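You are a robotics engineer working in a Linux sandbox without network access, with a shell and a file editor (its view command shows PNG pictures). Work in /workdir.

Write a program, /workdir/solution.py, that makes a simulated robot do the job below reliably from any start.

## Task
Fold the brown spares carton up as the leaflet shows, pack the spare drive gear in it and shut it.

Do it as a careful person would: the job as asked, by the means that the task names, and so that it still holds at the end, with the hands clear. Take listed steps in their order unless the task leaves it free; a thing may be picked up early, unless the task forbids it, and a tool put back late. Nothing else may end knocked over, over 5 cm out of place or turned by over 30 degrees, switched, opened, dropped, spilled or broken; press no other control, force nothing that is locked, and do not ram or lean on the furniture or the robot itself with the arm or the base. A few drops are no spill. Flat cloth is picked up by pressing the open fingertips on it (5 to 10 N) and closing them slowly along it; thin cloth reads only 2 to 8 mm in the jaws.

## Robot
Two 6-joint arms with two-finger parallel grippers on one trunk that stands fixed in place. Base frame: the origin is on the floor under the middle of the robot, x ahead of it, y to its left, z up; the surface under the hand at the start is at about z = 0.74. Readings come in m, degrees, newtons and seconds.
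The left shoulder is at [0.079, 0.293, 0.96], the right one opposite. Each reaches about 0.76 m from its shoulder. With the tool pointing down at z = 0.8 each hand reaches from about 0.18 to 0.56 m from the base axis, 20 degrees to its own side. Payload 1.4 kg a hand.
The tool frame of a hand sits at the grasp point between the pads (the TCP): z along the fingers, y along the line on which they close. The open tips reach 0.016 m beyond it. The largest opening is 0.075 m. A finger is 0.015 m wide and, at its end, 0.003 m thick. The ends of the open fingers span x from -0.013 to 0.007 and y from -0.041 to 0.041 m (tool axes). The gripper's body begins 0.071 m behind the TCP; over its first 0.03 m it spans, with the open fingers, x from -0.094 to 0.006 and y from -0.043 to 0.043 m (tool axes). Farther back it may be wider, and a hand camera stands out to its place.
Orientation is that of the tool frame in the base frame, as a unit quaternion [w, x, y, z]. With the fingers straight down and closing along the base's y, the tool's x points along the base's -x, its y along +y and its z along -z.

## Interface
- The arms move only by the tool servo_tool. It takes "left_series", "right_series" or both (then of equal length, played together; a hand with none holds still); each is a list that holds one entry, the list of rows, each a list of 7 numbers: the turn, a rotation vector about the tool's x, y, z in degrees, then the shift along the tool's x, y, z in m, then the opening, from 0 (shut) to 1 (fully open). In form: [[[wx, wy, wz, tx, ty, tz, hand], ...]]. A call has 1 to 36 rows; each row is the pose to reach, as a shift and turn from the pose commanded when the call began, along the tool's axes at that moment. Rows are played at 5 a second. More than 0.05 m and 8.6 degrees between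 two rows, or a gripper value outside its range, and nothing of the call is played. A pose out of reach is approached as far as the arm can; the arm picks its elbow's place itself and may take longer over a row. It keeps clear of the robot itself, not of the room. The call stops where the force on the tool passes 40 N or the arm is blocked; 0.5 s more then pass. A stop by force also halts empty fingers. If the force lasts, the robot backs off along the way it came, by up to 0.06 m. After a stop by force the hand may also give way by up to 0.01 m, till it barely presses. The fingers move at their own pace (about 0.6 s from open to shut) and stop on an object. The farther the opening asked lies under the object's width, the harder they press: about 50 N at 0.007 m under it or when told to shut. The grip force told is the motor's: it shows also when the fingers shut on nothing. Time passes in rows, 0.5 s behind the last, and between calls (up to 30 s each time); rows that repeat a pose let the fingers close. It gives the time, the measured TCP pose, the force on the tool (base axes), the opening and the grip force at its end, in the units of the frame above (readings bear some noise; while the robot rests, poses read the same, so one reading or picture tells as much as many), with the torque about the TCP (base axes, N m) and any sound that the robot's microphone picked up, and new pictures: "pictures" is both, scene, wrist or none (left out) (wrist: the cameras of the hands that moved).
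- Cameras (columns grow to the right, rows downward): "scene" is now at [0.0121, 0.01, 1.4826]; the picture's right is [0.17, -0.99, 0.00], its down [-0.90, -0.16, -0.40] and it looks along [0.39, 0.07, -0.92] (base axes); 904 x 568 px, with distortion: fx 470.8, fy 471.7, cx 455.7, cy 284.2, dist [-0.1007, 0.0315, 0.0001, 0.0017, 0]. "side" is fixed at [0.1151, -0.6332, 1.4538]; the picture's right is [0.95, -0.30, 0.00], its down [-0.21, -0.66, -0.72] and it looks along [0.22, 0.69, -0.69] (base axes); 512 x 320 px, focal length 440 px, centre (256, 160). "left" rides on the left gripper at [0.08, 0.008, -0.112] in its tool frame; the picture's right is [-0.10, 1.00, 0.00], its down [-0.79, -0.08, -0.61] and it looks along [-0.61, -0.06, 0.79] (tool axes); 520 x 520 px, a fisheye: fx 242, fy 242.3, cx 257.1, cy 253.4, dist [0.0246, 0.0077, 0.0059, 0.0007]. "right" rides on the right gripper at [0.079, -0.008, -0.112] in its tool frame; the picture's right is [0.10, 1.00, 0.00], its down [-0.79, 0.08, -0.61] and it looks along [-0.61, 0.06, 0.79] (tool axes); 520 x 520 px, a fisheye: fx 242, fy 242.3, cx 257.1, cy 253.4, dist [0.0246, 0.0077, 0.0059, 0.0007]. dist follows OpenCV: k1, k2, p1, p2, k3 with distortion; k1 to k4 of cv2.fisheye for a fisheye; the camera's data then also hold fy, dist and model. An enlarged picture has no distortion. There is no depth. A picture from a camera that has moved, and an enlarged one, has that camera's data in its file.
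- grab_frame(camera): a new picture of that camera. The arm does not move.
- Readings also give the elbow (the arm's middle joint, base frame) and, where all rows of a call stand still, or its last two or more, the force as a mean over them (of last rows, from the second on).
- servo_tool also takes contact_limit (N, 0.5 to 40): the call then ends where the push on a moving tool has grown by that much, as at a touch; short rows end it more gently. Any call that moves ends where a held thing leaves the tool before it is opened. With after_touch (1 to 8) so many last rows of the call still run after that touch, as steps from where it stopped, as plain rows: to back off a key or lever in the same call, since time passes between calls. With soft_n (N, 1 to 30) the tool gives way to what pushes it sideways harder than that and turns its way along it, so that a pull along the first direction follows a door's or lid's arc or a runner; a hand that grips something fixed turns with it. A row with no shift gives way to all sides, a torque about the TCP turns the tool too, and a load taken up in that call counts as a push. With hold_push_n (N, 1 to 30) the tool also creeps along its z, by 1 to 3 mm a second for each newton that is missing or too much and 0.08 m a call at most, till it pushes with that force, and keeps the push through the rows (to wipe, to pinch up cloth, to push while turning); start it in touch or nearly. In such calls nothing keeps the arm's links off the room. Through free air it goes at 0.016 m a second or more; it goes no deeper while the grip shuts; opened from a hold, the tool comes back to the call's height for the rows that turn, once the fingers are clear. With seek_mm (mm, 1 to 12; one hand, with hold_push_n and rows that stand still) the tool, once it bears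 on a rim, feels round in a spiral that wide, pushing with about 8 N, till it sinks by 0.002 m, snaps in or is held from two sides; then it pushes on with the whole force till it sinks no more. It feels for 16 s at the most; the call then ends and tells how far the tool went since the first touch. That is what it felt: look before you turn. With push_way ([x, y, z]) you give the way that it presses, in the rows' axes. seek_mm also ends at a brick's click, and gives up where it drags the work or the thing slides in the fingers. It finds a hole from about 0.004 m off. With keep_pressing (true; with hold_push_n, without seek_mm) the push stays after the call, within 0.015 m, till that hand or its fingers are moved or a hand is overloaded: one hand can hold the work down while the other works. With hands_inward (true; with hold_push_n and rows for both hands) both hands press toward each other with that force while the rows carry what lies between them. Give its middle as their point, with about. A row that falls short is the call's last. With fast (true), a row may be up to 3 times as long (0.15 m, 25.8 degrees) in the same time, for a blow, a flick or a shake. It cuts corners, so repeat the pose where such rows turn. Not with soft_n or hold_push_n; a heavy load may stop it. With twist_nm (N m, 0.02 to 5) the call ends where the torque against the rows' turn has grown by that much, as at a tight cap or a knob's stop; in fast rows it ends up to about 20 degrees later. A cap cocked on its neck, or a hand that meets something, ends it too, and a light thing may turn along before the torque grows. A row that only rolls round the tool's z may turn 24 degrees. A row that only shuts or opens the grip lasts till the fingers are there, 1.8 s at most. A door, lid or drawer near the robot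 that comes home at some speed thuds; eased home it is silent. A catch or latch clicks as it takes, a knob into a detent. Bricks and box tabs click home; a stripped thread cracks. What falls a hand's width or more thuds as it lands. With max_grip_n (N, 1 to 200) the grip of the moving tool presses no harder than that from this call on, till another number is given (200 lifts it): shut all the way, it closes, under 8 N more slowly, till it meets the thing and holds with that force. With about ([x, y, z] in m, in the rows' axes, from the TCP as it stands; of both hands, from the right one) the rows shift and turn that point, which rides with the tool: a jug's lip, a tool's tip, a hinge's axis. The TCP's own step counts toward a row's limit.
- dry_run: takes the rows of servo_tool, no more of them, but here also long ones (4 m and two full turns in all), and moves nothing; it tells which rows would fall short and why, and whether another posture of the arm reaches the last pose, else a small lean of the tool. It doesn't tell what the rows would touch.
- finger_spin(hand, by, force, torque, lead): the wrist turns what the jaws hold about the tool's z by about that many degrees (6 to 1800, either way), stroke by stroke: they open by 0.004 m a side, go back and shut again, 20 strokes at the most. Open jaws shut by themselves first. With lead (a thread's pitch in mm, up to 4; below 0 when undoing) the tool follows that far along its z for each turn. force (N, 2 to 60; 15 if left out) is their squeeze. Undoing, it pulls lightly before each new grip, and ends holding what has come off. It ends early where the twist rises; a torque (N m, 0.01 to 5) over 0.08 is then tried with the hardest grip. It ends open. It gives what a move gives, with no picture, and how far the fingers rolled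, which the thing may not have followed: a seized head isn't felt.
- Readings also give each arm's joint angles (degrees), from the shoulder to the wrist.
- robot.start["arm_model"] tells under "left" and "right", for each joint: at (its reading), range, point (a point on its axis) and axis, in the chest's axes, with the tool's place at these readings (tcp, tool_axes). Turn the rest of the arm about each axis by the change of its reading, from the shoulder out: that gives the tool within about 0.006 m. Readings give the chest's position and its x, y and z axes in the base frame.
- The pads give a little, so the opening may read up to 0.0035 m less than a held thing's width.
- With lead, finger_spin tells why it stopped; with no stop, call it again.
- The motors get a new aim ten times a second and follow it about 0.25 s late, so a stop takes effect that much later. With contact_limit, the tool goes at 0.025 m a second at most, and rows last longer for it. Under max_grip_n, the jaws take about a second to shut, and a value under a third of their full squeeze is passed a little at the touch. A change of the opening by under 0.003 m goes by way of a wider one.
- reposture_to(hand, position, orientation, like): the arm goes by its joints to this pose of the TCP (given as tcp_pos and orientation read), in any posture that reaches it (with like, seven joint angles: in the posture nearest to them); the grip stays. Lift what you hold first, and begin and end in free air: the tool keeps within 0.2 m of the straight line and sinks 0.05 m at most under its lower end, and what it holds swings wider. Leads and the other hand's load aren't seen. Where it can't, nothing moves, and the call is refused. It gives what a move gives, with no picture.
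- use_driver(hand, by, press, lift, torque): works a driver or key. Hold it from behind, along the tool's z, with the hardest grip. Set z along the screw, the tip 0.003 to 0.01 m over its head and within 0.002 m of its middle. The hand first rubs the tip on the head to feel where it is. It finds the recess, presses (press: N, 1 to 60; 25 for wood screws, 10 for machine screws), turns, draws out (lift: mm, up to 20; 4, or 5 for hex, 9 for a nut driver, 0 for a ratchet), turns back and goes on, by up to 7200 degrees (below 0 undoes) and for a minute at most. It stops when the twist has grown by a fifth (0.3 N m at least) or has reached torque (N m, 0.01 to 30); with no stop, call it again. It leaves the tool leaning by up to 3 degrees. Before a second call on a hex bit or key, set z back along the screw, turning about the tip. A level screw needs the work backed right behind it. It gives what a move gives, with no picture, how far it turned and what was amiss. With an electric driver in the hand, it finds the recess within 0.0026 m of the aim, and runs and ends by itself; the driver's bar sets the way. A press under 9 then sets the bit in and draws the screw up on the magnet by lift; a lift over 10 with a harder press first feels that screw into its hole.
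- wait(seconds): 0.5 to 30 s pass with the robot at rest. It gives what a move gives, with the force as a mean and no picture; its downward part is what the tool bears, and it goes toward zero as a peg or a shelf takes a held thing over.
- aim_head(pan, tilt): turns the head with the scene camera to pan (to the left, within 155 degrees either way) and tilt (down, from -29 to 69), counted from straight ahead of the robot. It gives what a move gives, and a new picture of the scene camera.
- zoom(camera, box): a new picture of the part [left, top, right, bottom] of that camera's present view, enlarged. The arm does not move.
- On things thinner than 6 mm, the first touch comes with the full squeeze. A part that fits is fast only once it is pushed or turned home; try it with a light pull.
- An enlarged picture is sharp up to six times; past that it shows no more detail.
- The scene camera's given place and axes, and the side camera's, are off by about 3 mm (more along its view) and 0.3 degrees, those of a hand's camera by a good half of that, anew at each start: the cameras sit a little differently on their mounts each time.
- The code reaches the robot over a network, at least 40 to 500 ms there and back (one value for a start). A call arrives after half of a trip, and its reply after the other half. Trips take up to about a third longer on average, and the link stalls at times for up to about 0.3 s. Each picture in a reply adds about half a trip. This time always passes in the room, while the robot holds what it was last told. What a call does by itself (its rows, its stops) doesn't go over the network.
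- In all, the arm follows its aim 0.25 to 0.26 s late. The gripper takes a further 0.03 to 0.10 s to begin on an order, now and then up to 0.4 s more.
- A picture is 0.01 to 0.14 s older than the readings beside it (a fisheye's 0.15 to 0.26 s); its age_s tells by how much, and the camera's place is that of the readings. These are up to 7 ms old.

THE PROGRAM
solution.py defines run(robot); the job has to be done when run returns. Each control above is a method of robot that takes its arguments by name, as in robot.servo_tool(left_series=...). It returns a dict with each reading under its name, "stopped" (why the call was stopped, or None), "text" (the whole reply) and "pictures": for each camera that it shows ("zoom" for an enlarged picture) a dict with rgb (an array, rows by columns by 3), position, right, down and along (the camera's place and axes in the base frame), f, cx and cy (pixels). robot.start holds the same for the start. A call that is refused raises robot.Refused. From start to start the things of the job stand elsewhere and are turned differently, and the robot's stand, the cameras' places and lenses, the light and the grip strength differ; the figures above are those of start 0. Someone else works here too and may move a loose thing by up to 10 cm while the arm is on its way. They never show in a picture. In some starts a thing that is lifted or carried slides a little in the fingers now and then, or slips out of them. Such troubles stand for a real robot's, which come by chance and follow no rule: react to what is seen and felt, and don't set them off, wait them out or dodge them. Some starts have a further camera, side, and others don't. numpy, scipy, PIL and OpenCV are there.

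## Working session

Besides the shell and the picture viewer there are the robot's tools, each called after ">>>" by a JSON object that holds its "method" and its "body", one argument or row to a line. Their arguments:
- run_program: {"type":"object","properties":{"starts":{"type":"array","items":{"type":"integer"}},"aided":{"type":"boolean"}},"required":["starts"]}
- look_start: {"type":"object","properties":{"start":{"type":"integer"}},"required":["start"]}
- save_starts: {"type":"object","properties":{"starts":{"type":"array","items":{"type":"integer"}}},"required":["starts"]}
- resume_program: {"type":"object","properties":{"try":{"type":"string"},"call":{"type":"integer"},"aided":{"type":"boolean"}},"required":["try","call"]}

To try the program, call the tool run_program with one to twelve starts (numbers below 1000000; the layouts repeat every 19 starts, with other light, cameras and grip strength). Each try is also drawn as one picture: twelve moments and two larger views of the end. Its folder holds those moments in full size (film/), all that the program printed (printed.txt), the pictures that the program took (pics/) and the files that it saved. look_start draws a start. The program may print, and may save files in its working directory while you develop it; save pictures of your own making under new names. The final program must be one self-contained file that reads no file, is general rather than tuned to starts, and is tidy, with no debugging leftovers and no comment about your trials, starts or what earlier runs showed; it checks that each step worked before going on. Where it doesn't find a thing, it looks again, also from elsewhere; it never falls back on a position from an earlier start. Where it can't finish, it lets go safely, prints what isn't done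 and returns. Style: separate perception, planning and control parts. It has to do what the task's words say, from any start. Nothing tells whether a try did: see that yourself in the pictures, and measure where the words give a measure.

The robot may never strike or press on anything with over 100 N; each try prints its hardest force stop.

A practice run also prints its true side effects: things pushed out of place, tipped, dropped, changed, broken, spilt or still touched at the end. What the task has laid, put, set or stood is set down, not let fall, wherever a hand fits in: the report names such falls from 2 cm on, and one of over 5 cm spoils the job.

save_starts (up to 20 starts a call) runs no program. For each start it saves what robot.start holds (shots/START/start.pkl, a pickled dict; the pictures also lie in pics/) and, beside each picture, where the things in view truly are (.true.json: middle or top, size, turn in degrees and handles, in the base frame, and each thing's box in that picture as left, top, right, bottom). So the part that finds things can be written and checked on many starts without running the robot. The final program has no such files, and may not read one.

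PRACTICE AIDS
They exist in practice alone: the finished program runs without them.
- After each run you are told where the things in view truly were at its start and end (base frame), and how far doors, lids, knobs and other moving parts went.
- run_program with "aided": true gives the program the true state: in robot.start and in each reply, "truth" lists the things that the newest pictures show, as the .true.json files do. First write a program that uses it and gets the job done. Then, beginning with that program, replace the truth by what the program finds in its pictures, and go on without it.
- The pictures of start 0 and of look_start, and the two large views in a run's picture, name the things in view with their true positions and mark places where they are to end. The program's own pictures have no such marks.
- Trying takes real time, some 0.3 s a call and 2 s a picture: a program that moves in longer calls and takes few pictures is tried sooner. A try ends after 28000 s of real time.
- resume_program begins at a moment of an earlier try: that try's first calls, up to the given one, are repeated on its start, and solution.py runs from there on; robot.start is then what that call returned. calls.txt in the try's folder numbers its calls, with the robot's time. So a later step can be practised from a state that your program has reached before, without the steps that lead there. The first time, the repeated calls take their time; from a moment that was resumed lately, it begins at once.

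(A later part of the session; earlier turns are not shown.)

```bash
cd /workdir; cat src/c_control.py
```

```text
# =================================================================== control

JOINTS = [0, 1, 3, 4, 5, 6]
STIFFNESS = np.array([250, 330, 330, 20, 14, 10]) * 1e3      # N mm a radian
SINK = .07                                                  # mm a newton, unseen by the motors
USUAL_POSTURE = np.array([0, 15, 115, 50, 90, 0.0])
NO_LOAD = np.zeros(6)
BODY = 172                                                  # a hand stays this far ahead

# Where a hand is to be, how wide it is open, what force and torque it is to put on
# what it touches, and the fewest rows in which it gets there.
Aim = namedtuple('Aim', 'pose width load rows', defaults=(NO_LOAD, 1))


def tool_reading(reading, name):
    w, *vector = reading[name + '_orientation']
    return pose_of(Rotation.from_quat([*vector, w]).as_matrix(),
                   np.multiply(reading[name + '_tcp_pos'], 1e3))


class Arm:
    """One arm: its kinematics, and how its true pose differs from the one that is read.

    The errors are an offset and a gain for each joint, and a shift of the base.
    """

    DOUBT = np.array([1, 1.5, 1.5, 3, 3, 4] + [.015] * 5 + [.003] + [1.5] * 3)
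    SCATTER = np.array([.7] * 3 + [.2] * 3)

    def __init__(self, name, start):
        model = start['arm_model'][name]
        chest = pose_of(np.transpose(start['chest axes']), np.multiply(start['chest position'], 1e3))
        self.name, self.side = name, 1 if name == 'left' else -1
        self.zero, self.limits = np.array(model['at'])[JOINTS], np.array(model['range'])[JOINTS]
        self.points = carried(chest, np.array(model['point'])[JOINTS] * 1e3)
        self.axes = unit(np.array(model['axis'])[JOINTS] @ chest[:3, :3].T)
        axes = Rotation.from_matrix(np.transpose(model['tool_axes'])).as_matrix()
        self.tool = chest @ pose_of(axes, np.multiply(model['tcp'], 1e3))
        self.errors = np.zeros(len(self.DOUBT))
        self.mount = np.linalg.inv(tool_reading(start, name)) @ camera_pose(start['pictures'][name])
        self.drawn_mount, self.brightest = self.mount, start['pictures'][name]['rgb'][..., 1]
        self.accept(start)

    def chain(self, joints):
        """The tool's pose and its Jacobian (mm and radians for each radian)."""
        pose, points, axes = np.eye(4), [], []
        for point, axis, angle in zip(self.points, self.axes, joints - self.zero):
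            points.append(carried(pose, point))
            axes.append(pose[:3, :3] @ axis)
            pose = pose @ turn_about(point, axis * angle)
        pose = pose @ self.tool
        return pose, np.c_[np.cross(axes, pose[:3, 3] - points), axes].T

    def solve(self, pose, joints=None):
        """The joint angles for a pose, near the given ones; None if it is out of reach."""
        if joints is None:
            way = pose[:3, 3] - self.points[0]
            joints = np.r_[self.axes[0, 2] * np.degrees(np.arctan2(way[1], way[0])), USUAL_POSTURE[1:]]
            joints[5] = rotation_vector(self.chain(joints)[0][:3, :3].T @ pose[:3, :3]) @ (
                self.tool[:3, :3].T @ self.axes[5])
        weight = np.array([1, 1, 1, 200, 200, 200])
        for _ in range(40):
            reached, jacobian = self.chain(joints)
            miss = difference(pose, reached)
            miss = np.r_[miss[:3], np.radians(miss[3:])] * weight
            if np.linalg.norm(miss) < .02:
                return np.r_[joints[:5], wrapped(joints[5])]
            jacobian = jacobian * weight[:, None]
            step = np.degrees(np.linalg.solve(jacobian.T @ jacobian + 10 * np.eye(6), jacobian.T @ miss))
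            joints = joints + step * min(1, 20 / np.abs(step).max())
        return None

    def margin(self, joints):
        if joints is None:
            return -np.inf
        return np.minimum(joints - self.limits[:, 0], self.limits[:, 1] - joints).min()

    def bias(self, joints, errors=None):
        errors = self.errors if errors is None else errors
        return errors[:6] + errors[6:12] * (joints - USUAL_POSTURE)

    def true_pose(self, joints, errors=None):
        errors = self.errors if errors is None else errors
        pose = self.chain(joints + self.bias(joints, errors))[0]
        return nudged(pose, np.r_[errors[12:], 0, 0, 0])

    def joints_for(self, aim, near=None):
        """The joint angles to command so that the soft arm truly is at the aim, with its load."""
        joints = self.solve(nudged(aim.pose, np.r_[-self.errors[12:], 0, 0, 0]), near)
        if joints is None:
            return None
        give = np.degrees(self.chain(joints)[1].T @ aim.load / STIFFNESS)
        return joints - self.bias(joints - self.bias(joints)) + give

    def read(self, reading):
        rough = np.array(reading[self.name + '_joint angles'])[JOINTS]
        exact = self.solve(tool_reading(reading, self.name), rough)
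        self.joints = rough if exact is None else exact
        self.width = reading[self.name + '_width'] * 1e3
        self.felt = np.array(reading[self.name + '_force'])

    def accept(self, reading):
        """Take the pose that is read as the one commanded."""
        self.read(reading)
        self.commanded = self.joints
        self.aim = Aim(self.pose, min(self.width, OPEN))

    @property
    def pose(self):
        return self.true_pose(self.joints)

    def is_at(self, aim):
        return np.abs(difference(aim.pose, self.aim.pose)).max() < 1

    def correct(self, shift):
        """Take in that the hand truly is this far from where it was thought to be."""
        self.errors[12:] += shift
        self.aim = self.aim._replace(pose=nudged(self.aim.pose, np.r_[shift, 0, 0, 0]))

    def line_to(self, aims, stride, twist):
        """Rows (joints, width) along straight lines through the aims."""
        rows, last, joints = [], self.aim, self.commanded
        for aim in aims:
            step = difference(aim.pose, last.pose)
            count = int(np.ceil(max(np.linalg.norm(step[:3]) / stride,
                                    np.linalg.norm(step[3:]) / twist, aim.rows) - 1e-6))
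            for share in np.arange(1, count + 1) / count:
                between = Aim(nudged(last.pose, step * share), aim.width,
                              last.load + (aim.load - last.load) * share)
                joints = self.joints_for(between, joints)
                if self.margin(joints) < 0:
                    raise Trouble(f'the {self.name} hand cannot reach where it is needed')
                rows.append((joints, aim.width))
            last = aim
        return rows

    def swing_to(self, aim):
        """Rows that take the joints straight to an aim, bowed out where the robot's body is near."""
        goal = self.joints_for(aim)
        if self.margin(goal) < 0:
            raise Trouble(f'the {self.name} hand cannot reach where it is needed')
        path = np.linspace(self.commanded, goal, 9)
        lacks = np.array([BODY + 12 - self.nearest(joints, aim.width) for joints in path])
        lacks -= np.linspace(max(lacks[0], 0), max(lacks[-1], 0), 9)
        if lacks.max() < 1:
            return [(goal, aim.width)]
        path = [self.solve(nudged(self.chain(joints)[0], np.r_[X * max(lack, 0), 0, 0, 0]), joints)
                for joints, lack in zip(path[1:], lacks[1:])]
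        return [(joints, aim.width) for joints in path if joints is not None]

    def nearest(self, joints, width):
        """How near the hand comes to the robot's axis, straight ahead of it."""
        hand = [(x, y * (width / 2 + 26), -57) for x in (-70, 6) for y in (1, -1)]
        hand += [(x, y, -85) for x in (-94, 6) for y in (-43, 43)] + [(95, 0, -115)]
        return carried(self.chain(joints)[0], hand)[:, 0].min()

    def playable(self, rows):
        """The rows as (joints, pose to command, width), split where a step is too long."""
        result, joints, pose = [], self.commanded, self.chain(self.commanded)[0]
        for goal, width in rows:
            count = 1
            while True:
                path = [joints + (goal - joints) * (i + 1) / count for i in range(count)]
                poses = [self.chain(between)[0] for between in path]
                steps = np.array([difference(b, a) for a, b in zip([pose] + poses, poses)])
                excess = max(np.linalg.norm(steps[:, :3], axis=1).max() / 48,
                             np.linalg.norm(steps[:, 3:], axis=1).max() / 8.3)
                if excess < 1:
                    break
                count = max(count + 1, int(count * excess))
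            result += [(q, p, width) for q, p in zip(path, poses)]
            joints, pose = goal, poses[-1]
        return result

    def series(self, track):
        """As many rows of a track as fit in one call, in the robot's own form."""
        back, rows = np.linalg.inv(self.chain(self.commanded)[0]), []
        for _, pose, width in track:
            step = difference(back @ pose, np.eye(4))
            if np.linalg.norm(step[3:]) > 160:
                break
            rows.append(np.r_[step[3:], step[:3] / 1e3, np.clip(width / OPEN, 0, 1)].tolist())
        return rows


class Head:
    """The scene camera and the error of its given pose."""

    DOUBT = np.array([4.0] * 3 + [.35] * 3)
    SCATTER = np.array([.3] * 3 + [.02] * 3)
    mount = np.eye(4)

    def __init__(self):
        self.errors = np.zeros(6)

    def true_pose(self, given, errors=None):
        return nudged(given, self.errors if errors is None else errors)


# What an observer read, where its camera truly was in the carton's axes, how sure
# that is, and which of the carton's resting places it belongs to.
Sighting = namedtuple('Sighting', 'observer reading camera weight epoch')


def calibrate(observers, sightings, places):
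    """Find the observers' errors and the carton's places that explain the sightings best."""
    ends = np.cumsum([len(observer.DOUBT) for observer in observers])
    doubt = np.concatenate([observer.DOUBT for observer in observers] + [(20, 20, 5)] * len(places))
    base = np.r_[np.zeros(ends[-1]), np.ravel(places)]

    def misses(scaled):
        *errors, moved = np.split(base + scaled * doubt, ends)
        result = [scaled]
        for seen in sightings:
            camera = Carton(moved.reshape(-1, 3)[seen.epoch]).pose @ seen.camera
            believed = seen.observer.true_pose(seen.reading, errors[observers.index(seen.observer)])
            result.append(seen.weight @ difference(camera @ np.linalg.inv(seen.observer.mount), believed))
        return np.concatenate(result)

    start = np.r_[np.concatenate([o.errors / o.DOUBT for o in observers]), np.zeros(3 * len(places))]
    best = least_squares(misses, start, loss='soft_l1', f_scale=2.5, max_nfev=7)
    *errors, moved = np.split(base + best.x * doubt, ends)
    for observer, found in zip(observers, errors):
        observer.errors = found
    say('misses', np.abs(best.fun[len(doubt):].reshape(-1, 6)).max(1))
    return list(moved.reshape(-1, 3))


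class Rig:
    """The two arms and the cameras, moved and read in true coordinates."""

    def __init__(self, robot):
        self.robot, self.reading, self.clicks = robot, robot.start, 0
        self.left, self.right = (Arm(name, robot.start) for name in ('left', 'right'))
        self.arms, self.head = (self.left, self.right), Head()
        self.scene = robot.start['pictures']['scene']

    def note(self, reading):
        self.reading = reading
        self.clicks += sum(line.count('click') for line in reading['text'].splitlines() if 'heard' in line)
        for arm in self.arms:
            arm.read(reading)

    def wait(self, seconds):
        self.note(self.robot.wait(seconds=seconds))

    def play(self, rows, aims, settle=0, **options):
        tracks = {arm: arm.playable(track) for arm, track in rows.items()}
        length = max(map(len, tracks.values())) + settle
        tracks = {arm: track + track[-1:] * (length - len(track)) for arm, track in tracks.items()}
        done = 0
        while done < length:
            series = {arm: arm.series(track[done:done + 36]) for arm, track in tracks.items()}
            count = min(map(len, series.values()))
            done += count
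            asked = {key: value for key, value in options.items() if key != 'pictures' or done == length}
            try:
                self.note(self.robot.servo_tool(
                    **{arm.name + '_series': [rows[:count]] for arm, rows in series.items()}, **asked))
            except self.robot.Refused as refusal:
                raise Trouble(f'a move was refused ({refusal})') from refusal
            if self.reading['stopped'] or 'short by' in self.reading['text']:
                self.cut_short(tracks)
            for arm, track in tracks.items():
                arm.commanded = track[done - 1][0]
                arm.aim = aims[arm] if done == length else Aim(arm.true_pose(arm.commanded), track[done - 1][2])

    def cut_short(self, moving):
        """A stop makes both hands rest where they are: take that in, and tell what happened."""
        stop = self.reading['stopped']
        for arm in self.arms if stop else moving:
            arm.accept(self.reading)
        if 'left the tool' in str(stop):
            raise Slipped('a thing slipped out of the fingers')
        raise Trouble('a move was cut short')

    def move(self, paths, stride=30, twist=7.5, **options):
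        """Take each hand along straight lines through its aims."""
        self.play({arm: arm.line_to(aims, stride, twist) for arm, aims in paths.items()},
                  {arm: aims[-1] for arm, aims in paths.items()}, **options)

    def swing(self, aims, **options):
        """Take each hand to its aim by its joints, through free air."""
        self.play({arm: arm.swing_to(aim) for arm, aim in aims.items()}, aims, **options)

    def work(self, arm, aims):
        """Go through the aims one by one, also where card slides out from between the fingers."""
        other = self.right if arm is self.left else self.left
        hold = other.aim._replace(rows=3)
        for aim in aims:
            try:
                self.move({arm: [aim]})
            except Slipped:
                self.move({other: [hold]})
                self.move({arm: [aim]})

    def park(self, arms=None):
        aims = {arm: parking(arm) for arm in arms or self.arms if not arm.is_at(parking(arm))}
        if aims:
            self.swing(aims, settle=1)

    def withdraw(self, arm, height=85):
        rest = raised(arm.aim, 2)._replace(rows=2)
        self.move({arm: [rest, drawn_back(rest, height)]})

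    def lower(self, arm):
        """Bring what a hand holds down until it rests on something."""
        depth = arm.pose[2, 3] - TABLE - 30
        with suppress(Trouble):
            self.move({arm: [raised(arm.aim, -depth, 0)]}, stride=5, contact_limit=10)

    def let_go(self):
        """Open both hands a little and draw them back, whatever they were at."""
        for arm in sorted(self.arms, key=lambda arm: np.abs(arm.aim.load).sum()):
            here = Aim(arm.pose, min(arm.width + 18, OPEN), rows=4)
            if not arm.is_at(parking(arm)):
                for away in (drawn_back(here, 80), raised(here, 70), drawn_back(here, 40), here):
                    with suppress(Trouble):
                        self.move({arm: [raised(here, 1)._replace(rows=4), away]})
                        break

    def feel_for(self, aims):
        """Lower fingertips to aims that lie on a surface, and take its height as they find it."""
        self.move({arm: [raised(aim, 7)] for arm, aim in aims.items()})
        free = {arm: arm.felt[2] for arm in aims}
        seeking = list(aims)
        for depth in (2.5, 5.5, 8.5, 12):
            self.move({arm: [raised(aims[arm], -depth)] for arm in seeking}, stride=6)
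            for arm in list(seeking):
                push = arm.felt[2] - free[arm]
                above = lowest_tip(arm.pose, arm.width)[2] - lowest_tip(aims[arm].pose, aims[arm].width)[2]
                if push > 3 and above > 1 - depth:
                    arm.correct(-Z * (above + SINK * push))
                    say('touch', arm.name, round(above + SINK * push, 1), round(push, 1))
                    seeking.remove(arm)
            if not seeking:
                return
        raise Trouble('the table is not where it was seen')

    def hand_view(self, arm, doubt=(1.0, .25)):
        """The picture of a hand's camera that came with the last move."""
        picture = self.reading['pictures'][arm.name]
        return View(picture, arm.pose @ arm.mount, arm.pose[:3, 3], doubt)

    def scene_view(self, picture, doubt=(.5, .05)):
        pose = self.head.true_pose(camera_pose(picture))
        return View(picture, pose, pose[:3, 3], doubt)

    def turn_head(self, pan):
        self.scene = self.robot.aim_head(pan=pan, tilt=66)['pictures']['scene']

    def look(self):
        self.scene = self.robot.grab_frame(camera='scene')['pictures']['scene']
        return self.scene_view(self.scene)

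    def look_closely(self, point, span):
        """An enlarged picture of the scene camera, about span wide around a point."""
        view = self.scene_view(self.scene)
        size = np.array(view.red.shape[::-1])
        half = size / size[0] * span / 2 * view.focal[0] / np.linalg.norm(point - view.pose[:3, 3])
        middle = np.clip(view.project(point), half, size - half)
        box = [int(v) for v in np.r_[middle - half, middle + half]]
        return self.scene_view(self.robot.zoom(camera='scene', box=box)['pictures']['zoom'])

    def seek(self, finder, what):
        """What the finder makes out in the scene; the head looks to both sides if need be."""
        for pan in (0, 30, -30):
            if pan:
                self.turn_head(pan)
            found = finder(self.look())
            if pan:
                self.turn_head(0)
            if found is not None:
                return found
        raise Trouble(f'{what} is not to be seen')

    def check_mount(self, arm):
        """Correct the place of a hand's camera with a picture taken with the fingers open."""
        picture = self.reading['pictures'][arm.name]
        arm.brightest = np.maximum(arm.brightest, picture['rgb'][..., 1])
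        shift = camera_shift(View(picture, arm.drawn_mount, None, (0, 0)), arm.brightest.astype('f'))
        arm.mount = nudged(arm.drawn_mount, np.r_[shift, 0, 0, 0])
```

```bash
cd /workdir; cat src/d_planning.py
```

```text
# ================================================================== planning

TIP = 15.5
FRONT_CREASES = ['front wall', 'wall top', 'inner wall']
LID_CREASES = ['back wall', 'lid', 'flap', ('wing', 1), ('wing', -1)]


def attitude(camera, lean=(0, 0)):
    """A hand's axes: its camera towards this bearing, its wrist leaning so far to x and y."""
    up = unit(np.r_[np.tan(np.radians(lean)), 1])
    axis = np.cross(Z, up)
    tilt = np.degrees(np.arccos(up[2])) / max(np.linalg.norm(axis), 1e-9)
    return rotation(axis * tilt) @ rotation(Z * camera) @ np.diag([1.0, -1, -1])


def looking(eye, target, bearing):
    """The pose of a camera at eye that looks at target, the picture's top towards bearing."""
    along = unit(target - eye)
    right = unit(np.cross(along, np.r_[cos_sin(bearing), 0]))
    return pose_of(np.c_[right, np.cross(along, right), along], eye)


class Site:
    """The carton's axes as the plans use them: x always towards the robot.

    With the lid on the robot's left these are mirrored, and the arms swap parts.
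    """

    def __init__(self, carton):
        self.near = 1 if cos_sin(carton.place[2])[0] < 0 else -1
        self.pose = carton.pose @ np.diag([self.near, 1, 1, 1])

    def named(self, name):
        """The carton's name for a panel that is named by its side in the site."""
        return name if isinstance(name, str) else (name[0], name[1] * self.near)

    def hand(self, pose):
        return self.pose @ pose @ np.diag([1, self.near, 1, 1])

    def aim(self, tip, axes, width, finger=None, force=(0, 0, 0), rows=1):
        """The aim that has a fingertip's lowest pad corner at tip.

        finger says to which side that finger lies; without it tip is between the two.
        """
        side = 0 if finger is None else np.sign(axes[:, 1] @ finger)
        corner = .5 - 5 * np.clip(axes[2, 0] / .1, -1, 1)
        pose = self.hand(pose_of(axes, tip - axes @ (corner, side * width / 2, TIP)))
        force = self.pose[:3, :3] @ force
        return Aim(pose, width, np.r_[force, np.cross(carried(self.pose, tip) - pose[:3, 3], force)], rows)

    def local(self, point):
        return carried(np.linalg.inv(self.pose), point)


def panel_pose(name, folds):
    """Where a panel is in the site's axes with these creases folded."""
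    return Carton((0, 0, 0), {**dict.fromkeys(PANELS, 0), **folds}).panel_poses(np.eye(4))[name]


def raised(aim, height, width=None):
    return Aim(nudged(aim.pose, np.r_[Z * height, 0, 0, 0]), aim.width if width is None else width)


def drawn_back(aim, height):
    """The aim raised by this height, leaning half as far as the hand does."""
    way = Z - aim.pose[:3, 2]
    return Aim(nudged(aim.pose, np.r_[way * height / way[2], 0, 0, 0]), aim.width)


def lowest_tip(pose, width):
    corners = [(x, y * (width / 2 + thick), TIP) for x in (-4.5, 5.5) for y in (1, -1) for thick in (0, 2)]
    corners = carried(pose, corners)
    return corners[corners[:, 2].argmin()]


def parking(arm):
    axes = attitude(180 + 45 * arm.side, (0, 0))
    return Aim(pose_of(axes, (270, 430 * arm.side, TABLE + 170)), OPEN)


def towards_base(arm, point):
    way = arm.points[0] - point
    return np.degrees(np.arctan2(way[1], way[0]))


def hovering_aim(arm, place, turn, least_lean):
    """The most upright open hand at this place, leaning towards its base as far as needed."""
    bearing = towards_base(arm, place)
    for lean in np.arange(least_lean, 46, 5):
        aim = Aim(pose_of(attitude(bearing + turn, lean * np.array(cos_sin(bearing))), place), OPEN)
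        if is_possible(arm, aim):
            return aim
    return None


def is_possible(arm, aim):
    """Whether the arm reaches the aim at ease and clear of the robot's body."""
    joints = arm.joints_for(aim)
    return arm.margin(joints) > 5 and joints[2] > 30 and arm.nearest(joints, aim.width) > BODY


def first_postures(carton, arms):
    """Two postures in which the hands' cameras see the blank, wherever it lies."""
    middle = carried(carton.pose, Y * 50)
    postures = []
    for turn, lean in ((70, 0), (-70, 15)):
        aims = {}
        for arm in arms:
            for away in range(140, 400, 40):
                tip = np.array([np.clip(middle[0], 300, 350), middle[1] + arm.side * away, TABLE + 120])
                aims[arm] = hovering_aim(arm, tip, turn * arm.side, lean)
                if aims[arm]:
                    break
        postures.append({arm: aim for arm, aim in aims.items() if aim})
    return postures


def work_postures(site, front, back):
    """Postures over the blank that are like those in which the hands will fold it."""
    return [{back: site.aim((x, y + 30, 90), attitude(camera - 15, lean), OPEN),
             front: site.aim((x, -y, 90), attitude(15 - camera, np.multiply(lean, (1, -1))), OPEN)}
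            for x, y, camera, lean in ((-30, 120, 145, (-10, 10)), (0, 130, 90, (0, 0)), (30, 110, 0, (5, 20)),
                                       (-60, 100, 90, (-12, 25)), (20, 120, -40, (-15, 15)))]


# Places on the blank's front and back edges that two hands can take it between.
GRIP_EDGES = [((0, -175.5), (0, 275.3))] + [
    pair for s in (1, -1) for pair in (((s * 103, -117.3), (s * 103, 117.3)),
                                       ((s * 50, -178.3), (s * -45, 275.3)))]


def edge_grip(place, edges, end, stance, gap=0.0, force=(0, 0, 0)):
    """The aim that has a pad at the blank's front (end -1) or back (end 1) edge."""
    x, y = edges[end > 0]
    camera, lean_x, lean_y = stance
    return Site(Carton(place)).aim((x, y + end * gap, 0), attitude(camera, (lean_x, end * lean_y)),
                                   45, end * Y, force)


def slide_plan(place, goal, arms, choices):
    """How to slide the blank to the goal, or as far as can be: its places, the edges, the stances."""
    step = np.r_[goal[:2] - place[:2], wrapped(goal[2] - place[2])]
    leans = ((0, 10), (-12, 10), (-22, 10), (10, 15), (20, 20), (32, 25))

    def stances(places, edges, end):
        for camera in (0, 180):
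            ends = [next(((camera, *lean) for lean in leans
                          if is_possible(arms[end], edge_grip(at, edges, end, (camera, *lean)))), None)
                    for at in (places[0], places[-1])]
            if all(ends):
                return np.linspace(*ends, len(places))
        return None

    for share in (1, .6, .3):
        count = 2 + int(share * (np.linalg.norm(step[:2]) + 4 * abs(step[2])) / 45)
        places = np.linspace(place, place + step * share, count)
        for edges in choices:
            chosen = {end: stances(places, edges, end) for end in arms}
            if all(stance is not None for stance in chosen.values()):
                return places, edges, chosen
    raise Trouble('the blank lies where the hands cannot take it')


class Hinge:
    """A place along a crease, in the site's axes, for fingers that fold its panel."""

    def __init__(self, point, way, up=Z):
        self.point, self.way, self.up = np.array(point, float), way, up

    def axes(self, angle):
        """The way along the panel and the way that it is folded on, at this angle."""
        cos, sin = cos_sin(angle)
        return cos * self.way + sin * self.up, cos * self.up - sin * self.way

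    def outside(self, angle, radius, clear=0.0):
        along, onward = self.axes(angle)
        return self.point + along * radius - onward * (CARD / 2 + clear)


class Pinch:
    """One hand starts a fold on the table.

    One fingertip presses the card down behind the crease, the other pad takes the
    panel by its edge, and the hand tilts about the first.
    """

    CLEAR = 9
    LEVEL = -3.8
    PRESS = 23

    def __init__(self, site, hinge, span, behind, camera):
        self.site, self.hinge, self.span, self.behind, self.camera = site, hinge, span + behind, behind, camera

    def at(self, tilt, gap, press=0.0, rows=1):
        way = self.hinge.way
        axes = rotation(np.cross(way, Z) * tilt) @ attitude(self.camera)
        heel = self.hinge.point - way * (self.behind + 3) + Z * (CARD / 2 - SINK * press)
        return self.site.aim(heel, axes, gap + 6, -way, -Z * press, rows)._replace(width=gap)

    def touching(self):
        return self.at(-2.4, self.span + self.CLEAR)

    def pressing(self):
        return self.at(self.LEVEL, self.span + self.CLEAR, self.PRESS, 3)

    def shut(self, gap, tilts):
        return [self.at(tilt, gap, self.PRESS)._replace(width=gap - 9) for tilt in tilts]

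    def release(self, tilt, gap):
        return [self.at(tilt, gap + 3, 6, 2), raised(self.at(tilt, gap + self.CLEAR), 3),
                raised(self.at(tilt / 2, OPEN), 14), raised(self.touching(), 85, OPEN)]


class Scoop:
    """The stroke with which one pad takes a half-raised panel by its edge and bends it over."""

    def __init__(self, site, hinge, length, moment, axes, width=40):
        self.site, self.hinge, self.length, self.moment = site, hinge, length, moment
        self.axes, self.width = axes, width

    def at(self, angle, overlap, share=1.0, clear=0.0):
        """The pad reaches so far past the panel's edge; once the panel is upright, its tip bears on it."""
        along, onward = self.hinge.axes(angle)
        if angle < 90:
            tip = self.hinge.outside(angle, self.length) - Z * overlap + self.hinge.way * (clear - overlap / 20)
            force = self.moment / self.length * onward - np.interp(angle, (30, 70), (4, 0)) * along
        else:
            tip = self.hinge.outside(angle, self.length - overlap, clear)
            force = self.moment / (self.length - overlap) * onward
        return self.site.aim(tip, self.axes, self.width, self.hinge.way, share * force)

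    def overlap(self, rest):
        return min(18, self.length * cos_sin(rest)[1] - 3)

    def ready(self, rest):
        return self.at(rest, self.overlap(rest), 0, 10)

    def bend(self, rest, top):
        first = self.overlap(rest)
        angles = np.linspace(rest, top, round((top - rest) / 11))
        return ([self.at(rest, first, .3), self.at(rest, first)]
                + [self.at(angle, np.interp(angle, (55, 85), (first, 18))) for angle in angles])

    def release(self, top):
        path = [self.at(angle, 18, 0) for angle in np.linspace(top - 10, 55, 6)]
        return path + [raised(path[-1], 70)]


class Clamp:
    """A panel's edge between the pads; the hand turns with it and steadies the panel that it hangs on.

    On the flat blank the fingertips are at tip, the wrist lies towards back and the camera towards camera.
    """

    def __init__(self, site, name, folds, tip, back, camera):
        self.site, self.name, self.folds = site, name, folds
        self.back = np.r_[back, 0]
        across = np.cross(Z, self.back)
        across *= np.sign(across[:2] @ camera)
        self.pose = pose_of(np.c_[across, np.cross(across, self.back), -self.back],
                            np.r_[tip, CARD / 2] + self.back * TIP)

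    def at(self, angle, width, out=0.0):
        local = nudged(self.pose, np.r_[self.back * out, 0, 0, 0])
        return Aim(self.site.hand(panel_pose(self.name, {**self.folds, self.name: angle}) @ local), width)

    def turn(self, start, stop):
        return [self.at(angle, 0) for angle in np.linspace(start, stop, 2 + int(abs(stop - start) / 7.4))[1:]]


def ear_clamp(site, s, end, outward):
    """The grip on an ear's top edge, the hand's camera looking out along the ear or back along it."""
    cos, sin = cos_sin(15 if outward else 0)
    return Clamp(site, ('front ear' if end < 0 else 'back ear', s), {('side', s): 88},
                 (s * 109, end * (106 if outward else 101)), (s * cos, end * sin), (0, end if outward else -end))


def wing_clamp(site, s, folds, outward):
    """The grip on a wing's upper edge, the hand's camera looking out along the wing or back along it."""
    cos, sin = cos_sin(10 if s > 0 else 3)
    return Clamp(site, ('wing', s), folds, (s * 107, 192), (s * sin, cos), (s if outward else -s, 0))


def flap_clamp(site, folds):
    cos, sin = cos_sin(28)
    return Clamp(site, 'flap', folds, (20, 253), (sin, cos), (1, 0))


def wall_grip(site, width, height=30.0, lean=0.0):
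    """The grip on the finished front wall, by which the tray is held and moved."""
    return site.aim((10, -58.1, height), attitude(0, (lean, 0)), width)


def hinge_of(name, folds):
    panel = PANELS[name]
    pose = panel_pose(panel.parent, folds)
    return Hinge(carried(pose, Carton.crease(name)[0] + X * 10), pose[:3, :3] @ panel.way, pose[:3, 2])


class Push:
    """Shut fingers push on the outside of the panels at the front (end -1) or at the back (end 1).

    The hand leans outward, so that the back of its upper finger is a ramp for a panel's edge.
    """

    TAPER = 10.5

    def __init__(self, site, end):
        self.site, self.end = site, end

    def at(self, corner, lean, force=(0, 0), width=0, rows=2):
        """The aim that has the outer corner of the upper fingertip there."""
        cos, sin = cos_sin(lean)
        return self.site.aim(corner - 3 * np.array([0, -self.end * cos, sin]), attitude(0, (0, self.end * lean)),
                             width, -self.end * Y, (0, -self.end * force[0], force[1]), rows)

    def under(self, name, folds, length, overlap, lean, push, clear=0.0):
        """The fingers reach so far past the free edge of a panel."""
        hinge, angle = hinge_of(name, folds), folds[name]
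        along, onward = hinge.axes(angle)
        ramp = np.array([0, self.end * cos_sin(lean - self.TAPER)[1], cos_sin(lean - self.TAPER)[0]])
        if ramp @ onward > 0:
            corner = hinge.outside(angle, length) - overlap * ramp
            onward = unit(np.array([0, -self.end * ramp[2], abs(ramp[1])]) + onward / 2)
        else:
            corner = hinge.outside(angle, length - overlap)
        return self.at(corner + self.end * Y * clear, lean, (-self.end * push * onward[1], push * onward[2]))

    def on_face(self, name, folds, radius, lean, push, extra=(0, 0), clear=0.0, width=0):
        """The upper fingertip bears on a panel so far from its crease, with an extra force inward and up."""
        hinge = hinge_of(name, folds)
        force = push * hinge.axes(folds[name])[1]
        return self.at(hinge.outside(folds[name], radius, clear), lean,
                       np.add((-self.end * force[1], force[2]), extra), width)

    def lift(self, wall, name, length, folds, push, flex):
        """Get under the raised last panel and carry it up until the wall stands; the creases flex so much."""
        edge = hinge_of(name, folds).outside(folds[name], length)[2]
        first, start = np.clip((edge - 7.5) / cos_sin(50 - self.TAPER)[0], 5, 14), folds[wall]
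        path = [self.under(name, folds, length, first, 50, 0, 16), self.under(name, folds, length, first, 50, push)]
        for angle in np.linspace(start + 8, 90, 11):
            bent = {other: folds[other] + turn * min(1, (angle - start) / 16) for other, turn in flex.items()}
            path.append(self.under(name, {**folds, **bent, wall: angle}, length,
                                   np.interp(angle, (8, 40), (first, 14)), np.interp(angle, (45, 90), (50, 38)), push))
        return path

    def tip_over(self):
        """With the front wall standing, turn the inner wall in and reach one finger back over the wall."""
        path = [self.under('inner wall', {'front wall': 90, 'inner wall': angle}, 52, 14, lean, 4)
                for angle, lean in ((45, 30), (58, 20), (70, 10), (82, 0))]
        return path + [self.at(np.array([10, -21, 70]), 0, (1.5, -4), width) for width in (12, 24, 36, 48, 60, 64)]

    def draw_in(self, folds):
        """Raise a front wall that has sprung back, by a fingertip on top of its half-turned inner wall."""
        names = FRONT_CREASES
        start = [folds[name] for name in names]
        steps = [dict(zip(names, step)) for step in np.linspace(start, np.maximum(start, (90, 11, 78)), 6)]
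        return ([self.on_face('inner wall', steps[0], 36, 0, 0, clear=10, width=64)]
                + [self.on_face('inner wall', step, 36, 0, 4, (1.5, 0), width=64) for step in steps])

    def roll_down(self, below):
        """The inner finger takes the inner wall down while the outer one keeps the front wall upright."""
        return [self.at(np.array([10, y, z]), 0, force, width) for y, z, width, force in (
            (-20, 58, 60, (1.5, -4)), (-22, 46, 48, (0, -4)), (-27, 36, 36, (0, -4)), (-33, 28, 28, (0, -6)),
            (-40, 22, 20, (0, -4)), (-46, 19, 13, (0, 0)), (-50.2, 18, 8, (0, 0))) if z < below]


class Closing:
    """The lid's way down: the back hand pushes the lid, the front hand steers its flap in."""

    def __init__(self, site, folds):
        self.behind, self.before, self.folds = Push(site, 1), Push(site, -1), folds

    def lid(self, angle, push=0.0, extra=(0, 0), radius=50, lean=40, wall=90, clear=0.0):
        return self.behind.on_face('lid', {'back wall': wall, 'lid': angle}, radius, lean, push, extra, clear)

    def flap(self, lid, angle, push, radius=33, clear=0.0):
        return self.before.on_face('flap', {'back wall': 90, 'lid': lid, 'flap': angle}, radius, 45, push, clear=clear)

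    def wings_in(self):
        """Raise the back wall by the lid, and tip the lid until its wings are between the sides."""
        wall, slack = self.folds['back wall'], self.folds['lid']
        radius = np.interp(slack, (10, 30), (97, 50))
        path = [self.lid(slack, push, (0, 0), radius, 55, wall, clear) for push, clear in ((0, 16), (1.5, 0))]
        path += [self.lid(angle, 175 / radius, (0, 0), radius, lean, rise)
                 for angle, lean, rise in np.linspace((slack + 5, 55, wall), (slack + 6, 45, 90), 7)[1:]]
        path += [self.lid(angle, push, extra, min(reach, radius), lean) for angle, push, extra, reach, lean in (
            (20, 3, (0, 0), 92, 45), (24, 3, (0, 0), 70, 45), (28, 4, (1, 0), 50, 45), (35, 3.8, (1, -1), 50, 40),
            (42, 3.8, (1, -1), 50, 40), (48, 3.8, (1, -1), 50, 40)) if angle > slack + 6]
        return path + [self.lid(54, 3.8, (1, -1)), self.lid(54, 0, (1.2, -4))]

    def to_flap(self):
        return [self.flap(54, self.folds['flap'], 0, clear=clear) for clear in (22, 3)]

    def tuck(self):
        """Paths for the front and the back hand that bend the flap in and lower its edge behind the wall."""
        steps = [(56, self.folds['flap'] + 8, 3, 33, (1.2, -3))]
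        steps += [(56, angle, 5.2, 33, (5.5, -3)) for angle in (87, 99, 110)]
        steps += [(lid, 108, 5.2, radius, (5.5, -4.5)) for lid, radius in ((63, 30), (69, 25), (75, 17))]
        return ([self.flap(*step[:4])._replace(rows=4) for step in steps],
                [self.lid(step[0], 0, step[4])._replace(rows=4) for step in steps])

    def home(self):
        return [self.lid(angle, 0, (2.5, -3.5))._replace(rows=3) for angle in (79, 84, 88)]


def gear_aim(spot, height, bearing, lean, width):
    """The pads on the gear's hub, with the gear's underside so high over the table."""
    axes = attitude(bearing, lean * np.array(cos_sin(bearing)))
    return Aim(pose_of(axes, np.r_[spot, TABLE + height + 28.5] - axes @ (-2, 0, 6)), width)


def carrying_heights(carton, spots):
    """How high the gear must be at each spot for it and the hand to clear the carton."""
    points = np.concatenate([carried(pose, np.c_[side, 0 * side[:, 0]])
                             for name, pose in carton.panel_poses().items()
                             for side in np.linspace(PANELS[name].outline, np.roll(PANELS[name].outline, 1, 0), 12)])
    away = np.linalg.norm(spots[:, None] - points[:, :2], axis=2)
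    return np.maximum((points[:, 2] - TABLE + np.interp(away, (70, 71, 125, 126), (20, -75, -75, -999))).max(1), 14)


def gear_plan(arm, carton, spot, goal):
    """The hand's bearing and lean at the gear, and the path on which it carries the gear over the goal."""
    count = 2 + int(np.linalg.norm(goal - spot) / 20)
    spots = np.linspace(spot, goal, count)
    heights = carrying_heights(carton, spots)
    for lean in range(0, 41, 5):
        for turn in (0, 30, -30, 60, -60):
            bearing = 180 + wrapped(towards_base(arm, np.r_[spot, 0]) + turn - 180)
            path = [gear_aim(*step, lean, 0) for step in zip(spots, heights, np.linspace(bearing, 180, count))]
            ends = [gear_aim(at, height, way, lean, 55) for at, way in ((spot, bearing), (goal, 180)) for height in (0, 90)]
            if all(is_possible(arm, aim) for aim in ends + path[::2]):
                return bearing, lean, path
    raise Trouble('the gear is out of reach')


def is_in_the_way(spot):
    """Whether the gear stands where the carton is folded or the hands work."""
    return spot[0] < np.interp(abs(spot[1]), (150, 195), (505, 465))


def free_spot(view):
    """A bare place on the table, beyond the hands' work, for the gear to wait."""
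    around = np.c_[np.transpose(cos_sin(np.arange(0, 360, 15))), np.zeros(24)] * np.reshape((15, 40, 60), (3, 1, 1))
    spots = np.array([(490, y) for y in (310, 270, 350, 230)], float)
    bare = [sampled(view.table, view.project(around + (*spot, TABLE))).mean() for spot in spots]
    return spots[np.argmax(np.minimum(bare, .95))]
```

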